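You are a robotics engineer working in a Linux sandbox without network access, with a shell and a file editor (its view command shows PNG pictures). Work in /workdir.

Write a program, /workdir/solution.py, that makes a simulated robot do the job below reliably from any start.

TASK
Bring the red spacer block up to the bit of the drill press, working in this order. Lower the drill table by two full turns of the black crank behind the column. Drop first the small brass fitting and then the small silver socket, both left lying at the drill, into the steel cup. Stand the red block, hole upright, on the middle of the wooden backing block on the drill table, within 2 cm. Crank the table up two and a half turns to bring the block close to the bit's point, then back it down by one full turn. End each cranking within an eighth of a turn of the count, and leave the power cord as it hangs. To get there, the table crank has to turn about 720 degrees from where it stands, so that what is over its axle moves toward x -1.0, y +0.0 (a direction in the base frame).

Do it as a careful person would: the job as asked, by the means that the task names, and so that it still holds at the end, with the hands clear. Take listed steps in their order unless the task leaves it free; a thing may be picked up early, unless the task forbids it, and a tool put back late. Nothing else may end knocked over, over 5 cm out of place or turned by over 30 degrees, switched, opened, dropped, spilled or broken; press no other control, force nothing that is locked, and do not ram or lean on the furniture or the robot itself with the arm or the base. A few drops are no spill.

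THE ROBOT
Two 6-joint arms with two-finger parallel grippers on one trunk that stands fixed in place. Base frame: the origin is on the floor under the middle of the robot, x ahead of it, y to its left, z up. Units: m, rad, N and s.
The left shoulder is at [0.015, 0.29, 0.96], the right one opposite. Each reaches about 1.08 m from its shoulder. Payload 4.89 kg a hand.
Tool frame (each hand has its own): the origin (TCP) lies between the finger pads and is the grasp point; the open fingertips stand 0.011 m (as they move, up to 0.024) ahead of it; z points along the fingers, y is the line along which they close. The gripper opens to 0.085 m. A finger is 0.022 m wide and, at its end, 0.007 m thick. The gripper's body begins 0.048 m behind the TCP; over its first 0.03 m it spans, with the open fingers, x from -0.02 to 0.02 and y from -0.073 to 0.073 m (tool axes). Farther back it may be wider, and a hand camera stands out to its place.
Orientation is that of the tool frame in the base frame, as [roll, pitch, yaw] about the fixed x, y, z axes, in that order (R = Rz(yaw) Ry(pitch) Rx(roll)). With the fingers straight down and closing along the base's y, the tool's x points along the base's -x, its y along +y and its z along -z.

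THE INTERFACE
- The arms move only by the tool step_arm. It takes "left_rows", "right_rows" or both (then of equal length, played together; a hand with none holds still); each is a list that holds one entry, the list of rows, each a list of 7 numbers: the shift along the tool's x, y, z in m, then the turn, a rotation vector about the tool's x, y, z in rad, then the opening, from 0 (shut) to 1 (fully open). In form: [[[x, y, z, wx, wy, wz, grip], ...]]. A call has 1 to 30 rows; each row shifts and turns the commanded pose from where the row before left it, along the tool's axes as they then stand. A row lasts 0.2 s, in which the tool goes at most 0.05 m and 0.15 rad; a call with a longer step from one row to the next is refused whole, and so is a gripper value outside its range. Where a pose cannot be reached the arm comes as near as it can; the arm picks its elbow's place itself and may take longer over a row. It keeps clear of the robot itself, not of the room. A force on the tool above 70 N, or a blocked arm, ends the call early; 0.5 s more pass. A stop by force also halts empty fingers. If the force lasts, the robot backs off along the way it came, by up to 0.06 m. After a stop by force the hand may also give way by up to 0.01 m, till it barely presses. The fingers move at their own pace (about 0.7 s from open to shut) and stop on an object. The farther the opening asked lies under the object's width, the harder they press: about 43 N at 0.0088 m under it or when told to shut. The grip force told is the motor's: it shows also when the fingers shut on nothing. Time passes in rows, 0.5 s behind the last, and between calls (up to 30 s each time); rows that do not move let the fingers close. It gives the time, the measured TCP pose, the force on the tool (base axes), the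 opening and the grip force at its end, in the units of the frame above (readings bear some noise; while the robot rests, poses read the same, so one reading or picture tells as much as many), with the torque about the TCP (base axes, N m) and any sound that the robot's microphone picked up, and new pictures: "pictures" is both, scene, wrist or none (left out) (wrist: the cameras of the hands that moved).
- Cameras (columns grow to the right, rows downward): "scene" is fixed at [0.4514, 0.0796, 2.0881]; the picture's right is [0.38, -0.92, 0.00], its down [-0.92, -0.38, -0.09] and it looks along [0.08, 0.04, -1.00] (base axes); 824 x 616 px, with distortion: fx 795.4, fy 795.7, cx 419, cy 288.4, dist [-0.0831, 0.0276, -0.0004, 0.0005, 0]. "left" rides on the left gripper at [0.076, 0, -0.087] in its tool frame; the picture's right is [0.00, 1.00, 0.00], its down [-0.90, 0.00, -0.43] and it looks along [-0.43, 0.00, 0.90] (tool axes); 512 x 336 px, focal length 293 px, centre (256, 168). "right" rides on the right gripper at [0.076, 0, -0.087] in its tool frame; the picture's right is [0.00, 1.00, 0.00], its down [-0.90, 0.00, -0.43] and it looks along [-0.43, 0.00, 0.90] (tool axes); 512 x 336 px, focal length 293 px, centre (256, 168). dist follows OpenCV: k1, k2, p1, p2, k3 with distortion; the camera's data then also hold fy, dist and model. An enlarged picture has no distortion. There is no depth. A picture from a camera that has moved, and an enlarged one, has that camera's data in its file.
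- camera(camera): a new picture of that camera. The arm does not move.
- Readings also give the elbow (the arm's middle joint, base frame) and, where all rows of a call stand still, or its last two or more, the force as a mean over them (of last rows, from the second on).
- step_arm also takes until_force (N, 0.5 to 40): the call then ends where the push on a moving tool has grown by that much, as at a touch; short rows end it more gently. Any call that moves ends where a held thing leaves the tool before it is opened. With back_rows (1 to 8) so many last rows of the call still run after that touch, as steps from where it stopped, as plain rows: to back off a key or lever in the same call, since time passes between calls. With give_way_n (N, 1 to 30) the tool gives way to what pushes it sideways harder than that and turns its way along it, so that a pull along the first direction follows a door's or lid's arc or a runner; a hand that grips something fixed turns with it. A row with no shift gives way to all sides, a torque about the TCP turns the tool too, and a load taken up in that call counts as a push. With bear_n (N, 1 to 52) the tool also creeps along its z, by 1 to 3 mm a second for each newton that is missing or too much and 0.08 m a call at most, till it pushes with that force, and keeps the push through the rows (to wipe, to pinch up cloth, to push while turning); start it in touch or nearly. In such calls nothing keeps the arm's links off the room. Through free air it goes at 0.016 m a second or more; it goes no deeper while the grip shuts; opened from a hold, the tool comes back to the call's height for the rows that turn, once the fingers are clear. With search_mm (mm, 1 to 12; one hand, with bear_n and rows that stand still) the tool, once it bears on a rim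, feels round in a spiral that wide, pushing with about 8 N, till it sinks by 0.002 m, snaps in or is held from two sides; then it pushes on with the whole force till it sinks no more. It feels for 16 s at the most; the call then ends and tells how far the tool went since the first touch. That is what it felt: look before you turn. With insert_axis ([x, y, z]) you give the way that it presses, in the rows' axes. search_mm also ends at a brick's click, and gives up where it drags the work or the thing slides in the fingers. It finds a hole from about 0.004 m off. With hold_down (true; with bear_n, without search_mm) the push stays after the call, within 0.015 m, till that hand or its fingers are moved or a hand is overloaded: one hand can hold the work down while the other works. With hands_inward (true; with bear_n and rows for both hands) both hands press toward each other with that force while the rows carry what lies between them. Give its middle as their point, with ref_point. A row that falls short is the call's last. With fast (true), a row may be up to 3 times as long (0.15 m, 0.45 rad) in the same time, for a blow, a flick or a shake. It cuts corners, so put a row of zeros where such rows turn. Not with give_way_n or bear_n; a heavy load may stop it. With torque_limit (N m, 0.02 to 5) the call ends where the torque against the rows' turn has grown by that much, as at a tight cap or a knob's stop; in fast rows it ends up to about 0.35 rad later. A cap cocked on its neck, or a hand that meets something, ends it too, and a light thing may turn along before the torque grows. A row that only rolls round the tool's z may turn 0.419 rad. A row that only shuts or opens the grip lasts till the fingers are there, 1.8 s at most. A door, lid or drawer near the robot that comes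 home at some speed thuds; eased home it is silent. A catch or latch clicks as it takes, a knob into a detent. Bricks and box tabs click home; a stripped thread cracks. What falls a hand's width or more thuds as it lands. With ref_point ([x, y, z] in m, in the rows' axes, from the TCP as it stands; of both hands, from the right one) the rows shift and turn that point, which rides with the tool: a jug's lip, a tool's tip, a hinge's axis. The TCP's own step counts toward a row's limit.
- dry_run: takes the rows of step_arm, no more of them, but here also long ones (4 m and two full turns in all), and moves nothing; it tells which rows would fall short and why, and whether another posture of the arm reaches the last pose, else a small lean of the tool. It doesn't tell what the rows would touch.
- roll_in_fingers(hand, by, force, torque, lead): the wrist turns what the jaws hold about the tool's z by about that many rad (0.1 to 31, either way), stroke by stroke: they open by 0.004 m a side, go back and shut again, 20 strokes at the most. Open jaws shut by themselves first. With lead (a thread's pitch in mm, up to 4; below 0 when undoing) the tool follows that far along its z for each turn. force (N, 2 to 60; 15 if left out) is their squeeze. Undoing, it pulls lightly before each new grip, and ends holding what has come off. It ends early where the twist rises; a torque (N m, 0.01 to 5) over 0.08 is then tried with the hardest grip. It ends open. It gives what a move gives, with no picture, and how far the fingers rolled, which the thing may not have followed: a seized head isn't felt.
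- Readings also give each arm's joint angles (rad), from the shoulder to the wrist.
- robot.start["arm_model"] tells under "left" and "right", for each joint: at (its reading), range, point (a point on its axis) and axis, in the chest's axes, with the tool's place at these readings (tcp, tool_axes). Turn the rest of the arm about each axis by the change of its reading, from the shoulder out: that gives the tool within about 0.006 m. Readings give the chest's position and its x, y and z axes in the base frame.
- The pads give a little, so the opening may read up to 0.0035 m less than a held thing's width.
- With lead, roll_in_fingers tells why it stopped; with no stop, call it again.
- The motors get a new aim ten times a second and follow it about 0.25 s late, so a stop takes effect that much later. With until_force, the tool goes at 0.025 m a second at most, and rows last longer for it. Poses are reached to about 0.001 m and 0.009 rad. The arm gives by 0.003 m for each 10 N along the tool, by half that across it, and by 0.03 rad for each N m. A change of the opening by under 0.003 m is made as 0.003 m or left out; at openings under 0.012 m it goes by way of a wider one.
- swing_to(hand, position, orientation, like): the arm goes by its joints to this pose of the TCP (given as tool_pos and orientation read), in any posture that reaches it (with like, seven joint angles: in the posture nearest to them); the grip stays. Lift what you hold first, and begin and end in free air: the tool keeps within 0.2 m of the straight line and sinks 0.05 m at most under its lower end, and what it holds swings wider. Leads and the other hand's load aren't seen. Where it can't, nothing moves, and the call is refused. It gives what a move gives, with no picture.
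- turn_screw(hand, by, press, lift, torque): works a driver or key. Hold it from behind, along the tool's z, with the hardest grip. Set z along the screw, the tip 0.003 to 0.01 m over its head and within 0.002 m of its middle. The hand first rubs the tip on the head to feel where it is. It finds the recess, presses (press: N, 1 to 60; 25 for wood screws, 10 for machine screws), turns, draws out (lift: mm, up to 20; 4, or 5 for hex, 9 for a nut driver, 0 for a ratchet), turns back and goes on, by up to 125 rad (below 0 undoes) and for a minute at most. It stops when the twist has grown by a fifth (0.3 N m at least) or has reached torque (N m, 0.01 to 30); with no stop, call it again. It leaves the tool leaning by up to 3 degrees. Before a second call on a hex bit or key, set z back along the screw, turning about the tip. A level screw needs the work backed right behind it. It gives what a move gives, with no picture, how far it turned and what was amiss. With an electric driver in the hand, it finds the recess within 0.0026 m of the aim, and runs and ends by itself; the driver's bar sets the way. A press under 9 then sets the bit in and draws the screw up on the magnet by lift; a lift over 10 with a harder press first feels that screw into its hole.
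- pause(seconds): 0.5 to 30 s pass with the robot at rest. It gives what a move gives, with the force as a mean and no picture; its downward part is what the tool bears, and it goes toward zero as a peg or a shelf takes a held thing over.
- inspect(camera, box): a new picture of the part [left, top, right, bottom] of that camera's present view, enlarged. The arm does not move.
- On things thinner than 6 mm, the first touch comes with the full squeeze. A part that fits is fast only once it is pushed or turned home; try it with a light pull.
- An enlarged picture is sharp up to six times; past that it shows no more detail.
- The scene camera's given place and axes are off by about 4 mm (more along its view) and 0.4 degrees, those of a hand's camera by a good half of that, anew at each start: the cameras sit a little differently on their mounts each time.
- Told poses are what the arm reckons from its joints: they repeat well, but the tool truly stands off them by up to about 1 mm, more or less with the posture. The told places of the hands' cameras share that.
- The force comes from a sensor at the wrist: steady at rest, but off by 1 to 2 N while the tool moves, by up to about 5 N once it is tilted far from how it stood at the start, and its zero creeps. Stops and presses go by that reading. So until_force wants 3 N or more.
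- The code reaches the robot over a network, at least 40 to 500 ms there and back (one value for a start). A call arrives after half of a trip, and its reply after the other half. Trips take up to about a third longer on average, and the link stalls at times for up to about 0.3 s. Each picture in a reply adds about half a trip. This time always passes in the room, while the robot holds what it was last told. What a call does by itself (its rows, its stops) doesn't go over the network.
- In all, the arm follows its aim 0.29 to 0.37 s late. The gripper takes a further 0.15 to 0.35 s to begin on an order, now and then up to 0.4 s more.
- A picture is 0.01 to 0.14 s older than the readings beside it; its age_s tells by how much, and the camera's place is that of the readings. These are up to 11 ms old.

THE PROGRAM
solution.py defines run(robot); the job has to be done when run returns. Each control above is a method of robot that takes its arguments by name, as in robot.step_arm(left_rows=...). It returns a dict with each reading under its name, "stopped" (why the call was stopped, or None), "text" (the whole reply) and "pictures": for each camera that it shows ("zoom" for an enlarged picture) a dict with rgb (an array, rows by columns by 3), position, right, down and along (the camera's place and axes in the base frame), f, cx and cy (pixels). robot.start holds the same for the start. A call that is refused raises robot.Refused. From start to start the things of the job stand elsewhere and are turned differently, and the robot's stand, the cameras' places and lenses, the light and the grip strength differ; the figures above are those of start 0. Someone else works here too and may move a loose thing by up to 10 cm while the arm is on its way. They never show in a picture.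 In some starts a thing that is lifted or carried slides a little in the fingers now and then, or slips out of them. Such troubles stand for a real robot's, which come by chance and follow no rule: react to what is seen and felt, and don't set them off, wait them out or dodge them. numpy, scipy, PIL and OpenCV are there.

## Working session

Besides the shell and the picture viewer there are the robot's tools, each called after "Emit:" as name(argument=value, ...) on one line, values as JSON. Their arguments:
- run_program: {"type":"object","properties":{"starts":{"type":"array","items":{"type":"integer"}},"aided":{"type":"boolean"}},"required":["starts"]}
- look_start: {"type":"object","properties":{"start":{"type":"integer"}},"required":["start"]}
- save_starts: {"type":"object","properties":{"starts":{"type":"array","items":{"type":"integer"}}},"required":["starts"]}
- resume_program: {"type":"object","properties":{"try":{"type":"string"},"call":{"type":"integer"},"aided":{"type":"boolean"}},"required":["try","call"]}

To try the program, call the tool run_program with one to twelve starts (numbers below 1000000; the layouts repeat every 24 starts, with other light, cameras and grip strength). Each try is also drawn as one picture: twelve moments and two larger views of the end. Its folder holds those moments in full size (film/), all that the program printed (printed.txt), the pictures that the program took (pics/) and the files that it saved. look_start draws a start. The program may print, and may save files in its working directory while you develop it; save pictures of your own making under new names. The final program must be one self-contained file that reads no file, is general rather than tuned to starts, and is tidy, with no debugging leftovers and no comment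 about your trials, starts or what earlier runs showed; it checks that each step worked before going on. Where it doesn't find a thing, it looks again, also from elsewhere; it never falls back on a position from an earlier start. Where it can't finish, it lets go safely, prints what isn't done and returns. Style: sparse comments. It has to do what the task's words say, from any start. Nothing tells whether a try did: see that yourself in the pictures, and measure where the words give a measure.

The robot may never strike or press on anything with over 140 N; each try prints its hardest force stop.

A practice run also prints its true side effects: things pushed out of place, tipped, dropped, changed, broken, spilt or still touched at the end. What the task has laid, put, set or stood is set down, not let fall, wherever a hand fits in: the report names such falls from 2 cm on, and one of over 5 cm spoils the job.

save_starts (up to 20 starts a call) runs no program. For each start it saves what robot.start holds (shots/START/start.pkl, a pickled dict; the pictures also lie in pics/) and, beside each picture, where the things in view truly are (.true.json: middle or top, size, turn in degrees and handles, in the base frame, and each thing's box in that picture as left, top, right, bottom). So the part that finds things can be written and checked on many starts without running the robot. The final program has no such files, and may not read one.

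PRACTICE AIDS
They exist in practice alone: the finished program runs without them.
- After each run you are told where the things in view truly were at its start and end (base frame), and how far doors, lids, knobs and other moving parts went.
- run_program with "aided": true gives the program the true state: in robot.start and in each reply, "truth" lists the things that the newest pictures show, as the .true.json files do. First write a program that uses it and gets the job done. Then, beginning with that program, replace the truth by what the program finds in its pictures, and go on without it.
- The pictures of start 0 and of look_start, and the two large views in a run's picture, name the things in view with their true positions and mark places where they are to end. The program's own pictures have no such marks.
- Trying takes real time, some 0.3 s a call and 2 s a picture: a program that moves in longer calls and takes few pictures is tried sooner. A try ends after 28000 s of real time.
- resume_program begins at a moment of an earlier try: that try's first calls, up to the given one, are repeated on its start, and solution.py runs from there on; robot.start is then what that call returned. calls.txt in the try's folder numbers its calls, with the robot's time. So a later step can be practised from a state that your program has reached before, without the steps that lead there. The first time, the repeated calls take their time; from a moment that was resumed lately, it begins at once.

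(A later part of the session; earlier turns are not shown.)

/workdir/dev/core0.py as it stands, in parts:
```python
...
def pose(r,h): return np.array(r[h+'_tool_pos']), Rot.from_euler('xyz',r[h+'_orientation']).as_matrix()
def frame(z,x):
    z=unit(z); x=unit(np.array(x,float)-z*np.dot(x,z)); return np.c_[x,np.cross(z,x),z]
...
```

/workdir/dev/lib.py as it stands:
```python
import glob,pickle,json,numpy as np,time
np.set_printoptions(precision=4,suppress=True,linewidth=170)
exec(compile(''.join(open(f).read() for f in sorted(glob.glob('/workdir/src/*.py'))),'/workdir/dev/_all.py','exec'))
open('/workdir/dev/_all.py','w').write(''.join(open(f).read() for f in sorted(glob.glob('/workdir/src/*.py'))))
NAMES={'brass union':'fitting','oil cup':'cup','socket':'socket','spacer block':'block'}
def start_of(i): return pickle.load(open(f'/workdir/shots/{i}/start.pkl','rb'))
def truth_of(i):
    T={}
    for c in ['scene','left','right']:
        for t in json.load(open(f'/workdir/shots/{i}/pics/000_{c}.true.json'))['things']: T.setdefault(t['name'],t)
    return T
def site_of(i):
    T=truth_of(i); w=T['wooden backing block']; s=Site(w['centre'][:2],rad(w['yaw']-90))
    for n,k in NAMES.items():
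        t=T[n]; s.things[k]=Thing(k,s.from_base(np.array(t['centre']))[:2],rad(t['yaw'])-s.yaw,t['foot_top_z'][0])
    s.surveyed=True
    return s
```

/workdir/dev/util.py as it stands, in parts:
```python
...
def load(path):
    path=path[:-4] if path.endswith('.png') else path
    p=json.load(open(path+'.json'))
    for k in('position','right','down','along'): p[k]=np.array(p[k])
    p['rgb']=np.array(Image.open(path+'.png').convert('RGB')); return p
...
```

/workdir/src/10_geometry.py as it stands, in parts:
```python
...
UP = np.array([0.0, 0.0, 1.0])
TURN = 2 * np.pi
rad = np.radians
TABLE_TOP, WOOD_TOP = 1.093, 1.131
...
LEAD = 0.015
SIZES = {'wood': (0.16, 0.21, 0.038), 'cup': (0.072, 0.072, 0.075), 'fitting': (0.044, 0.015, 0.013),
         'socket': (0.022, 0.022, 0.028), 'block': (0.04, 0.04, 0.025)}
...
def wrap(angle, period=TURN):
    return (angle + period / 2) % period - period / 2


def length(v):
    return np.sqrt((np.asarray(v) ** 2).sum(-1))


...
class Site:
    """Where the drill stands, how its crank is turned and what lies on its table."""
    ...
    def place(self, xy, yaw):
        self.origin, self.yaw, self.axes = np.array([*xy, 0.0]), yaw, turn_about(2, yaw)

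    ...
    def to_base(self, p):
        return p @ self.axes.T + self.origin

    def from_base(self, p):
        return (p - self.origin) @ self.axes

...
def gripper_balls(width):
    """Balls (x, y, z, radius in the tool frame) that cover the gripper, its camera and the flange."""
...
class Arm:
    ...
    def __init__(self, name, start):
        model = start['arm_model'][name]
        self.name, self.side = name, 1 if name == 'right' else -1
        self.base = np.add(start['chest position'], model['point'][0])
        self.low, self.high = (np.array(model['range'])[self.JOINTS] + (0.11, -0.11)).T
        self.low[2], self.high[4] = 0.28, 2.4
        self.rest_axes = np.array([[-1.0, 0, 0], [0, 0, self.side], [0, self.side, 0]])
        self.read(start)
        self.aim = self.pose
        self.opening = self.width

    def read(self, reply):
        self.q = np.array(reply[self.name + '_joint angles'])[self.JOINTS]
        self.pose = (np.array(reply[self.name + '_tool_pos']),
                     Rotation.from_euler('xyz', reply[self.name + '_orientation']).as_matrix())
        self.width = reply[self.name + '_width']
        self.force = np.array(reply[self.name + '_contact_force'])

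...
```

View /workdir/dev/v.png

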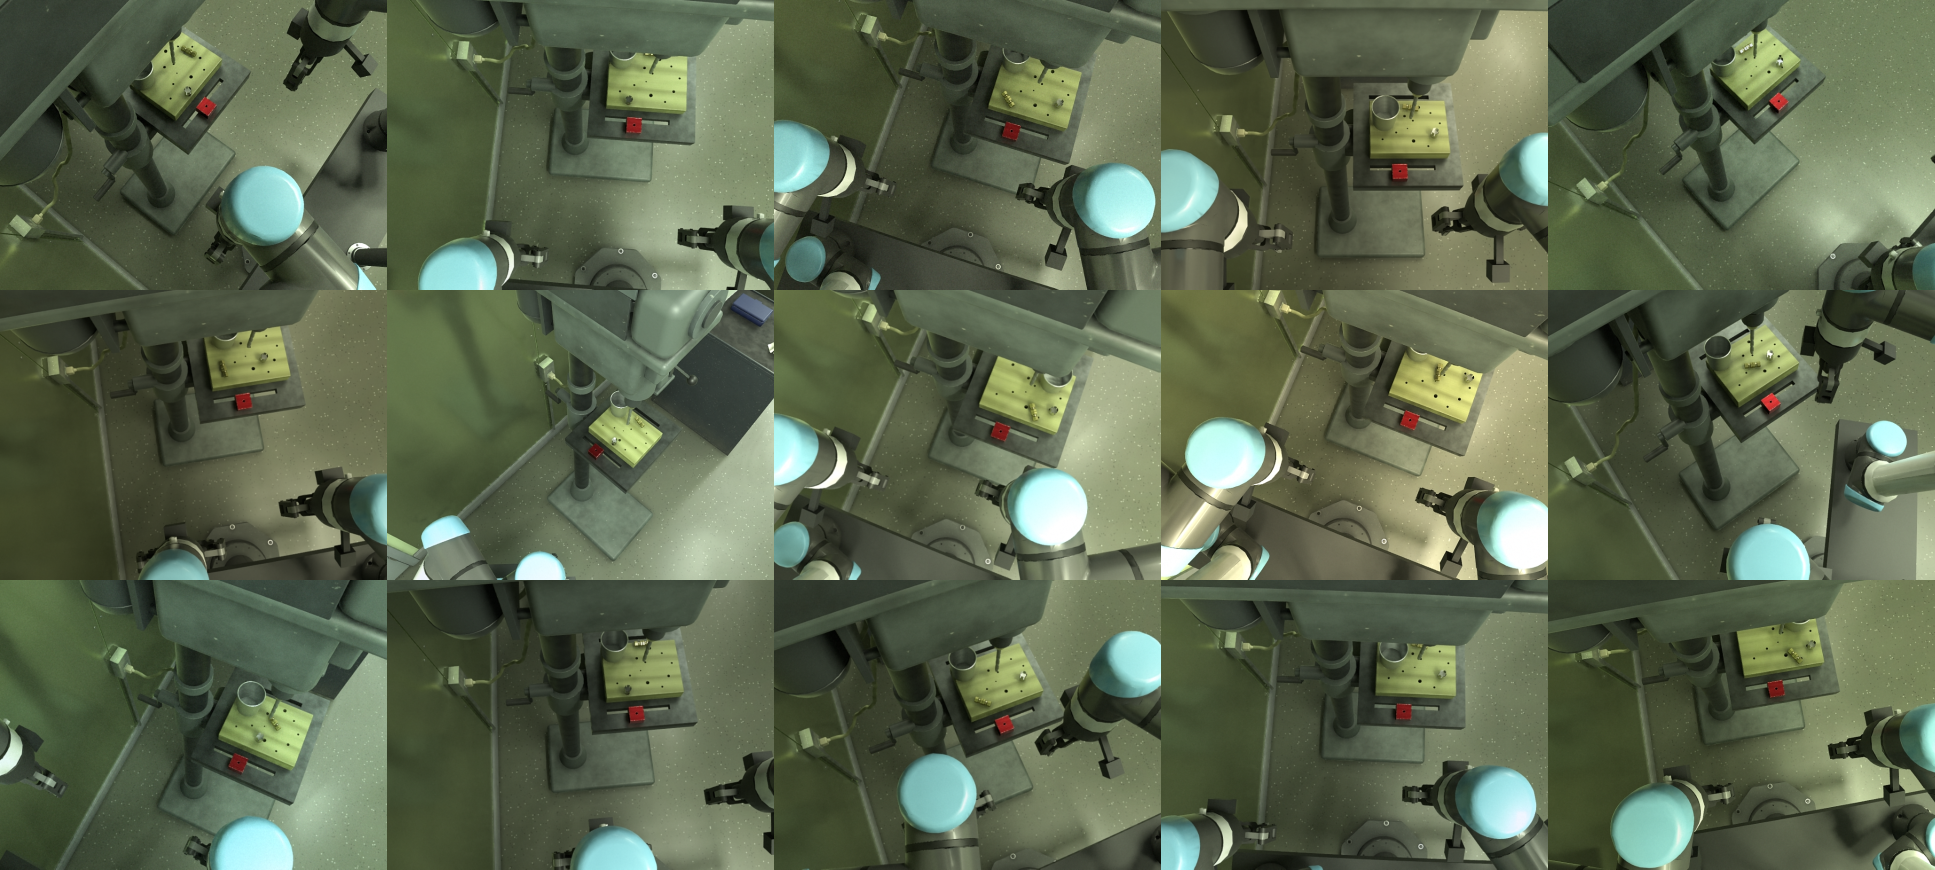

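```bash
cd /workdir; cat > src/50_pictures.py <<'E'


def blur(image, sigma):
    return cv2.GaussianBlur(image, (0, 0), sigma)


def sample(image, uv):
    """The image at pixel places of any shape; nan outside it."""
    points = np.ascontiguousarray(uv, np.float32).reshape(-1, 2)
    rows = np.pad(points, ((0, -len(points) % 512), (0, 0))).reshape(-1, 512, 2)
    values = cv2.remap(image, rows, None, cv2.INTER_LINEAR, borderValue=(np.nan,) * 4)
    return values.reshape(-1, *image.shape[2:])[:len(points)].reshape(uv.shape[:-1] + image.shape[2:])


def corners(low, high):
    return np.array(list(itertools.product(*zip(low, high))), float)


def wood_box(level):
    half = np.array(SIZES['wood']) * (0.5, 0.5, 0)
    return UP * (TABLE_TOP + level) - half, UP * (WOOD_TOP + level) + half


def outline(low, high, eye, spacing=0.008):
    """Points on the outline of a box as seen from `eye`, and the edges' directions."""
    points, directions = [], []
    for axis, sides in itertools.product(range(3), itertools.product((0, 1), repeat=2)):
        others = [k for k in range(3) if k != axis]
        facing = [eye[k] > high[k] if side else eye[k] < low[k] for k, side in zip(others, sides)]
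        if facing[0] != facing[1]:
            along = np.arange(low[axis] + spacing / 2, high[axis] - spacing / 4, spacing)
            edge = np.outer(along, np.eye(3)[axis])
            edge[:, others] = [(low, high)[side][k] for k, side in zip(others, sides)]
            points.append(edge)
            directions.append(np.tile(np.eye(3)[axis], (len(edge), 1)))
    return np.concatenate(points), np.concatenate(directions)


class View:
    """A picture and its camera, which `settle` places in the drill's frame."""

    def __init__(self, picture, camera, level, arm=None):
        rgb = picture['rgb']
        self.camera, self.level = camera, level
        self.f, self.middle = picture['f'], np.array([picture['cx'], picture['cy']])
        if 'dist' in picture:
            lenses = [np.array([[self.f, 0, self.middle[0]], [0, fy, self.middle[1]], [0, 0, 1]])
                      for fy in (picture['fy'], self.f)]
            rgb = cv2.undistort(rgb, lenses[0], np.array(picture['dist'], float), None, lenses[1])
        self.rgb = blur(rgb.astype(np.float32), 0.6)
        self.log = np.log(self.rgb + 10)
        self.yellow = self.rgb[..., :2].min(-1) - self.rgb[..., 2]
        self.told = np.array(picture['position']), np.array([picture[k] for k in ('right', 'down', 'along')]).T
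        self.eye, self.axes = self.told
        self.fingers = np.zeros(rgb.shape[:2], bool)
        if arm is not None:
            balls = gripper_balls(arm.width)
            balls = balls[balls[:, 2] > -0.09]
            self.fingers = self.ball_mask(arm.pose[0] + balls[:, :3] @ arm.pose[1].T, balls[:, 3] + 0.0025)
        self.marks = None

    def settle(self, site, mount):
        position, axes = self.told
        self.eye = site.from_base(position + axes @ mount[:3])
        self.axes = site.axes.T @ axes @ Rotation.from_rotvec(mount[3:]).as_matrix()

    def depth(self, p):
        return np.maximum((p - self.eye) @ self.axes[:, 2], 0.01)

    def project(self, p):
        return self.middle + self.f * ((p - self.eye) @ self.axes[:, :2]) / self.depth(p)[..., None]

    def normals(self, p, directions):
        step = self.project(p + 0.001 * directions) - self.project(p)
        return step[..., ::-1] * (1, -1) / (length(step)[..., None] + 1e-9)

    def on_plane(self, uv, z):
        ray = self.axes @ np.r_[(uv - self.middle) / self.f, 1]
        return self.eye + ray * (z - self.eye[2]) / ray[2]

    def ball_mask(self, centres, radii):
        mask = np.zeros(self.rgb.shape[:2], np.uint8)
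        for uv, depth, radius in zip(self.project(centres), self.depth(centres), radii):
            if depth > 0.03:
                cv2.circle(mask, uv.round().astype(int).tolist(), int(self.f * radius / depth + 1), 1, -1)
        return mask > 0

    def hull_mask(self, points, grow=0):
        """Where a convex body shows, widened by `grow` pixels."""
        ahead = (points - self.eye) @ self.axes[:, 2] - 0.015
        front, back = points[ahead > 0], points[ahead <= 0]
        shares = ahead[ahead > 0, None] / (ahead[ahead > 0, None] - ahead[ahead <= 0])
        cuts = front[:, None] + shares[..., None] * (back - front[:, None])
        mask = np.zeros(self.rgb.shape[:2], np.uint8)
        if len(front):
            uv = self.project(np.concatenate([front, cuts.reshape(-1, 3)]))
            cv2.fillConvexPoly(mask, cv2.convexHull((8 * uv).round().astype(np.int32)), 1, shift=3)
        disc = cv2.getStructuringElement(cv2.MORPH_ELLIPSE, (2 * abs(grow) + 1,) * 2)
        return (cv2.dilate if grow > 0 else cv2.erode)(mask, disc) > 0

    def wood_outline(self, level):
        """Points on the backing block's outline, their pixels and the outward normals there."""
        low, high = wood_box(level)
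        points, directions = outline(low, high, self.eye)
        uv, normals = self.project(points), self.normals(points, directions)
        outward = np.sign(((uv - self.project((low + high) / 2)) * normals).sum(-1))
        return points, uv, normals * outward[:, None]

    def mark_wood(self, reach):
        """Find the outline within `reach` pixels of where it is expected; gives the share that was found."""
        points, uv, normals = self.wood_outline(self.level)
        steps = np.arange(-reach - 3, reach + 3.1, 0.5)
        lines = uv[:, None] + steps[:, None] * normals[:, None]
        signal = np.where(self.fingers, np.nan, self.yellow + 0.3 * self.rgb[..., 1]).astype(np.float32)
        profile = sample(signal, lines)
        fall = ndimage.gaussian_filter1d(-np.gradient(profile, axis=1), 1.5, axis=1, mode='nearest')
        fall = np.nan_to_num(fall)[:, 6:-6]
        best = fall.argmax(1)
        strength = fall.max(1)
        peak = np.clip(fall - 0.5 * strength[:, None], 0, None) * (np.abs(np.arange(fall.shape[1]) - best[:, None]) < 4)
        offsets = peak @ steps[6:-6] / (peak.sum(1) + 1e-9)
        good = (strength > max(0.3 * np.percentile(strength, 75), 1.0)) & (np.abs(offsets) < reach - 0.5)
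        self.marks = points[good], (uv + offsets[:, None] * normals)[good], normals[good]
        return good.mean()

    def misfits(self):
        """Distances (m) of the marks from the outline."""
        points, uv, normals = self.marks
        return ((self.project(points) - uv) * normals).sum(-1) * self.depth(points) / self.f


def find_wood(view):
    """(quality, xy, yaw) of the backing block in the overhead picture, in the base frame."""
    yellow = blur(view.yellow, 2.0)
    red = view.rgb[..., 0] > 2 * view.rgb[..., 1:].max(-1) + 10
    near_red = ndimage.distance_transform_edt(~ndimage.binary_opening(red, iterations=3)) < 150
    top = np.percentile(yellow[near_red], 97) if near_red.any() else np.inf
    labels, count = ndimage.label(yellow > 0.65 * top)
    sizes = ndimage.sum(near_red, labels, np.arange(1, count + 1))
    shifts = np.stack(np.meshgrid(*[np.arange(-60, 61, 3)] * 2), -1).reshape(-1, 1, 2)
    signal = np.clip(yellow / top, 0.3, 0.75).astype(np.float32) / 0.45
    best = 0.0, None, None
    for label in np.argsort(-sizes)[:2] + 1:
        middle = np.array(ndimage.center_of_mass(labels == label))[::-1]
        view.eye, view.axes = view.told
        xy = view.on_plane(middle, WOOD_TOP)[:2]
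        for yaw in np.arctan2(xy[1], xy[0]) + rad(np.arange(-90, 90, 3)):
            site = Site(xy, yaw)
            view.settle(site, np.zeros(6))
            points, uv, normals = view.wood_outline(0.0)
            weights = np.where(points[:, 0] > 0.075, 0.3, 1.0)
            steps = np.nan_to_num(sample(signal, uv + shifts - 4 * normals) - sample(signal, uv + shifts + 4 * normals))
            scores = steps @ weights / weights.sum()
            if scores.max() > best[0]:
                found = site.to_base(view.on_plane(middle + shifts[scores.argmax(), 0], WOOD_TOP))
                best = scores.max(), found[:2], yaw
    return best


class Calibration:
    """Fits the drill's place and the errors of the cameras' mounts to the marks in all pictures."""

    CAMERAS = ('scene', 'left', 'right')
    SPREADS = np.array([[0.004] * 3 + [0.005] * 3] + [[0.0016] * 3 + [0.0028] * 3] * 2)

    def __init__(self, site):
        self.site, self.views, self.mounts = site, [], np.zeros((3, 6))

    def settle(self, view):
        view.settle(self.site, self.mounts[self.CAMERAS.index(view.camera)])

    def solve(self, softness):
        def residuals(x):
            self.site.place(x[:2], x[2])
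            self.mounts = x[3:].reshape(3, 6)
            parts = [(self.mounts / self.SPREADS).ravel()]
            for view in self.views:
                self.settle(view)
                misfits = view.misfits() / softness
                parts.append(np.sign(misfits) * np.sqrt(np.log1p(misfits ** 2)) * softness / 0.0012)
            return np.concatenate(parts)

        start = np.r_[self.site.origin[:2], self.site.yaw, self.mounts.ravel()]
        residuals(optimize.least_squares(residuals, start, x_scale=0.002, diff_step=None, max_nfev=12).x)

    def add(self, view, reaches):
        """Take a picture into the fit, unless the backing block doesn't show well in it."""
        before = self.site.origin[:2], self.site.yaw, self.mounts
        self.views.append(view)
        for reach in reaches:
            self.settle(view)
            share = view.mark_wood(reach)
            self.solve(reach * 0.0002)
        if share * np.mean(np.abs(view.misfits()) < 0.0025 if share else 0) > 0.35:
            return True
        self.views.pop()
        self.site.place(*before[:2])
        self.mounts = before[2]
        for kept in [*self.views, view]:
            self.settle(kept)
        return False
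E
cat > dev/v1.py <<'E'
exec(open('/workdir/dev/lib.py').read())
import sys,os,re
from types import SimpleNamespace as NS
def runs(pat): return [d for d in sorted(glob.glob('/workdir/runs/'+pat)) if os.path.exists(d+'/log.pkl')]
def true_site(L):
    w=[l['truth'] for l in L if 'wooden backing block' in l['truth']][0]['wooden backing block']
    s=int(re.search(r'start(\d+)',D)[1])%24; t=truth_of(s)['wooden backing block']
    return Site(t['centre'][:2],rad(t['yaw']-90))
def view_of(l): return View(l['picture'],l['arm'] or l['camera'],LEAD*l['crank']/TURN,NS(pose=l['pose'],width=l['width']) if l['arm'] else None)
def err(s,t): return np.r_[(s.origin-t.origin)[:2]*1000,np.degrees(wrap(s.yaw-t.yaw))].round(1)
if __name__=='__main__':
  for D in runs(sys.argv[1]):
    L=pickle.load(open(D+'/log.pkl','rb')); T=true_site(L); t0=time.time()
    v=view_of([l for l in L if l['camera']=='scene'][0]); q,xy,yaw=find_wood(v); s=Site(xy,yaw); o=['%.2f'%q,err(s,T)]
    C=Calibration(s); o+=[C.add(v,(8,4)),err(s,T),'|']
    for k,l in enumerate([l for l in L if l['label']=='survey'][:6]):
        v=view_of(l); ok=C.add(v,(25,8,3) if k==0 else (8,3))
        if k in(0,2,5) or not ok: o+=[l['arm'][0],'' if ok else 'BAD',err(s,T),'%.2f'%(1000*np.median(np.abs(v.misfits())))]
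    print(D[-12:],*o,'%.0fs'%(time.time()-t0))
E
export OMP_NUM_THREADS=1; python3 dev/v1.py '007*' > dev/o1.txt & python3 dev/v1.py '010*' > dev/o2.txt; wait; cat dev/o1.txt dev/o2.txt | sed 's/  */ /g'
```

```text
s/007_start0 0.71 [ 3.6 -2.2 -0.5] True [-1.2 0.9 0. ] | r [-3.2 3.2 0.2] 0.12 r [-0.6 -0. 0.1] 0.18 r [-0.4 0.2 0.1] 0.14 2s
s/007_start1 0.56 [ 1.4 0.5 -0.9] True [ 2.2 -3.4 0. ] | r [-2.2 3.1 0.2] 0.09 2s
/007_start10 0.79 [ 8.1 9.9 -0.1] True [11.6 9.4 0.1] | r [1.7 2.3 0.1] 0.12 r [-0.1 -1.2 0. ] 0.11 r [-0.2 -1.1 0. ] 0.15 2s
/007_start16 0.73 [-5. 14. -1.1] True [-5.3 20.6 0.4] | l [1. 2.2 0.1] 0.14 l [ 0.7 -1. 0.1] 0.17 1s
/007_start18 0.86 [ -6.7 -10.4 -1.1] True [-10.3 -8.3 0. ] | r [-0.7 0.1 0.1] 0.13 2s
s/007_start2 0.81 [ 0.4 1.5 -0.9] True [-6. -0.1 -0. ] | r [0.9 2.6 0.1] 0.11 r [-0.3 -0.6 0. ] 0.09 r [-0.3 -0.6 0.1] 0.13 2s
/007_start22 0.82 [ 0.8 -6.7 0.2] True [ 3.3 -6.3 0.2] | r [-0.1 2.9 0.3] 0.12 r [-0.1 0.7 0.2] 0.18 r [-0.3 0.9 0.2] 0.29 2s
/007_start23 0.58 [-9.6 0.4 -1.2] True [-9.6 -9.5 -0.3] | r [ 1.7 -0.8 -0.2] 0.09 r [-0.8 -0.2 -0.2] 0.17 r [-0.7 -0.2 -0.1] 0.13 2s
s/007_start3 0.78 [ 3.3 -12.4 -1.8] True [ 15.4 -32.5 0.2] | r [-0. -0.2 -0. ] 0.14 r [-0.5 -0.1 -0. ] 0.15 l [-0.3 -0.4 -0. ] 0.32 3s
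s/007_start4 0.64 [ 1.4 -2.8 1.2] True [ 6.4 -4.6 -0.2] | r [ 1.5 -0.3 -0.1] 0.10 2s
s/007_start5 0.73 [-5.6 -2.7 -2.2] True [-4.5 -4. -0.2] | r [-4.1 -0.1 -0. ] 0.19 r [-1.3 0.1 -0.1] 0.14 r [-1.1 0.4 -0.1] 0.18 2s
s/007_start6 0.73 [ 9.1 -8.7 -1.9] True [ 6.1 -6.3 -0.3] | r [-1.1 3. 0.1] 0.10 r [-0.2 1. 0. ] 0.44 r [-0.2 1.2 0. ] 0.28 2s
010_start100 0.67 [ 4.9 7.8 -0.7] True [7.1 7.8 0.1] | r [-0.3 0.9 0.1] 0.10 r [-0.1 0.4 0. ] 0.18 r [-0.1 0.5 0. ] 0.22 2s
010_start101 0.71 [-1. -4.7 0.5] True [ 0.2 -7.3 -0.2] | r [ 3.5 1.9 -0.1] 0.19 2s
010_start104 0.63 [ 2.8 -2.2 1.1] True [ 5.2 -5.1 0.3] | r [-0.1 2.3 0.1] 0.11 2s
010_start105 0.64 [ 0.7 -3.2 -1. ] True [ 0.8 -1.8 0.1] | r [-0.1 5.4 0.2] 0.12 r [-0.1 0.9 0.2] 0.18 2s
010_start107 0.62 [-4.3 -0.8 0.2] True [ 1.9 -7.1 0.1] | r [-0.1 -0.5 -0.3] 0.13 r [ 0.3 0.1 -0.3] 0.12 r [ 0.1 0.2 -0.3] 0.10 3s
010_start108 0.66 [ 9.1 -2.9 -1.2] True [12.1 -3.7 0.1] | r [1.2 0.1 0.2] 0.17 r [0.6 0.2 0.2] 0.22 2s
010_start114 0.76 [ 0.5 -5.6 -0.6] True [-1.3 -4.8 0.2] | r [-0.6 0.1 0.2] 0.12 1s
010_start125 0.72 [-3.3 -3.2 -1.5] True [ 1.4 -6.2 0.2] | r [1.4 1.8 0.2] 0.17 2s
/010_start16 0.73 [-5. 14. -1.1] True [-5.3 20.6 0.4] | l [1. 2.5 0.1] 0.12 l [ 0.8 -1. 0.1] 0.14 1s
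/010_start22 0.82 [ 0.8 -6.7 0.2] True [ 3.3 -6.1 0.2] | r [-0.1 2.7 0.2] 0.09 r [-0.2 0.6 0.2] 0.18 r [-0.3 0.7 0.1] 0.14 3s
/010_start23 0.58 [-9.6 0.4 -1.2] True [-9.6 -9.5 -0.3] | r [ 1.8 -0.8 -0.2] 0.08 r [-1. -0.1 -0.2] 0.15 l [-1. -0.1 -0.1] 0.15 3s
s/010_start3 0.78 [ 3.3 -12.4 -1.8] True [ 15.3 -32.3 0.2] | r [-0.1 -0.4 -0. ] 0.13 r [-0.4 -0.3 -0. ] 0.17 l [-0.4 -0.4 -0. ] 0.21 3s
```

```bash
cd /workdir; ls; ls src dev runs; wc -l src/*.py dev/*.py
```

```text
dev
pics
runs
shots
solution.py
src
start0
dev:
_all.py
aided.py
build.sh
core0.py
crank1.py
kin.py
lib.py
m0.png
m1.png
mont.py
o1.txt
o2.txt
selfie.py
survey.py
t1.py
t1b.py
t2.py
t3.py
t4.py
t5.py
t6.py
t7.py
t8.py
t9.py
tab.py
util.py
v.png
v1.py
v2.png
wire.py
x.py

runs:
003_start7
004_start7
005_start7
006_start7
007_start0
007_start1
007_start10
007_start16
007_start18
007_start2
007_start22
007_start23
007_start3
007_start4
007_start5
007_start6
008_start4
008_start6
009_start4
009_start6
010_start100
010_start101
010_start104
010_start105
010_start107
010_start108
010_start114
010_start125
010_start16
010_start22
010_start23
010_start3
011_start104
011_start125
011_start16

src:
10_geometry.py
20_planning.py
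30_motion.py
40_grasps.py
45_crank.py
46_views.py
50_pictures.py
70_job.py
   306 src/10_geometry.py
   142 src/20_planning.py
   145 src/30_motion.py
   208 src/40_grasps.py
    38 src/45_crank.py
    24 src/46_views.py
   201 src/50_pictures.py
   112 src/70_job.py
  1176 dev/_all.py
    86 dev/aided.py
    35 dev/core0.py
    20 dev/crank1.py
    25 dev/kin.py
    17 dev/lib.py
    14 dev/mont.py
    14 dev/selfie.py
    15 dev/survey.py
    35 dev/t1.py
     5 dev/t1b.py
    20 dev/t2.py
    17 dev/t3.py
    14 dev/t4.py
    16 dev/t5.py
    11 dev/t6.py
    15 dev/t7.py
     5 dev/t8.py
    12 dev/t9.py
    10 dev/tab.py
    26 dev/util.py
    19 dev/v1.py
    38 dev/wire.py
    32 dev/x.py
  2853 total
```

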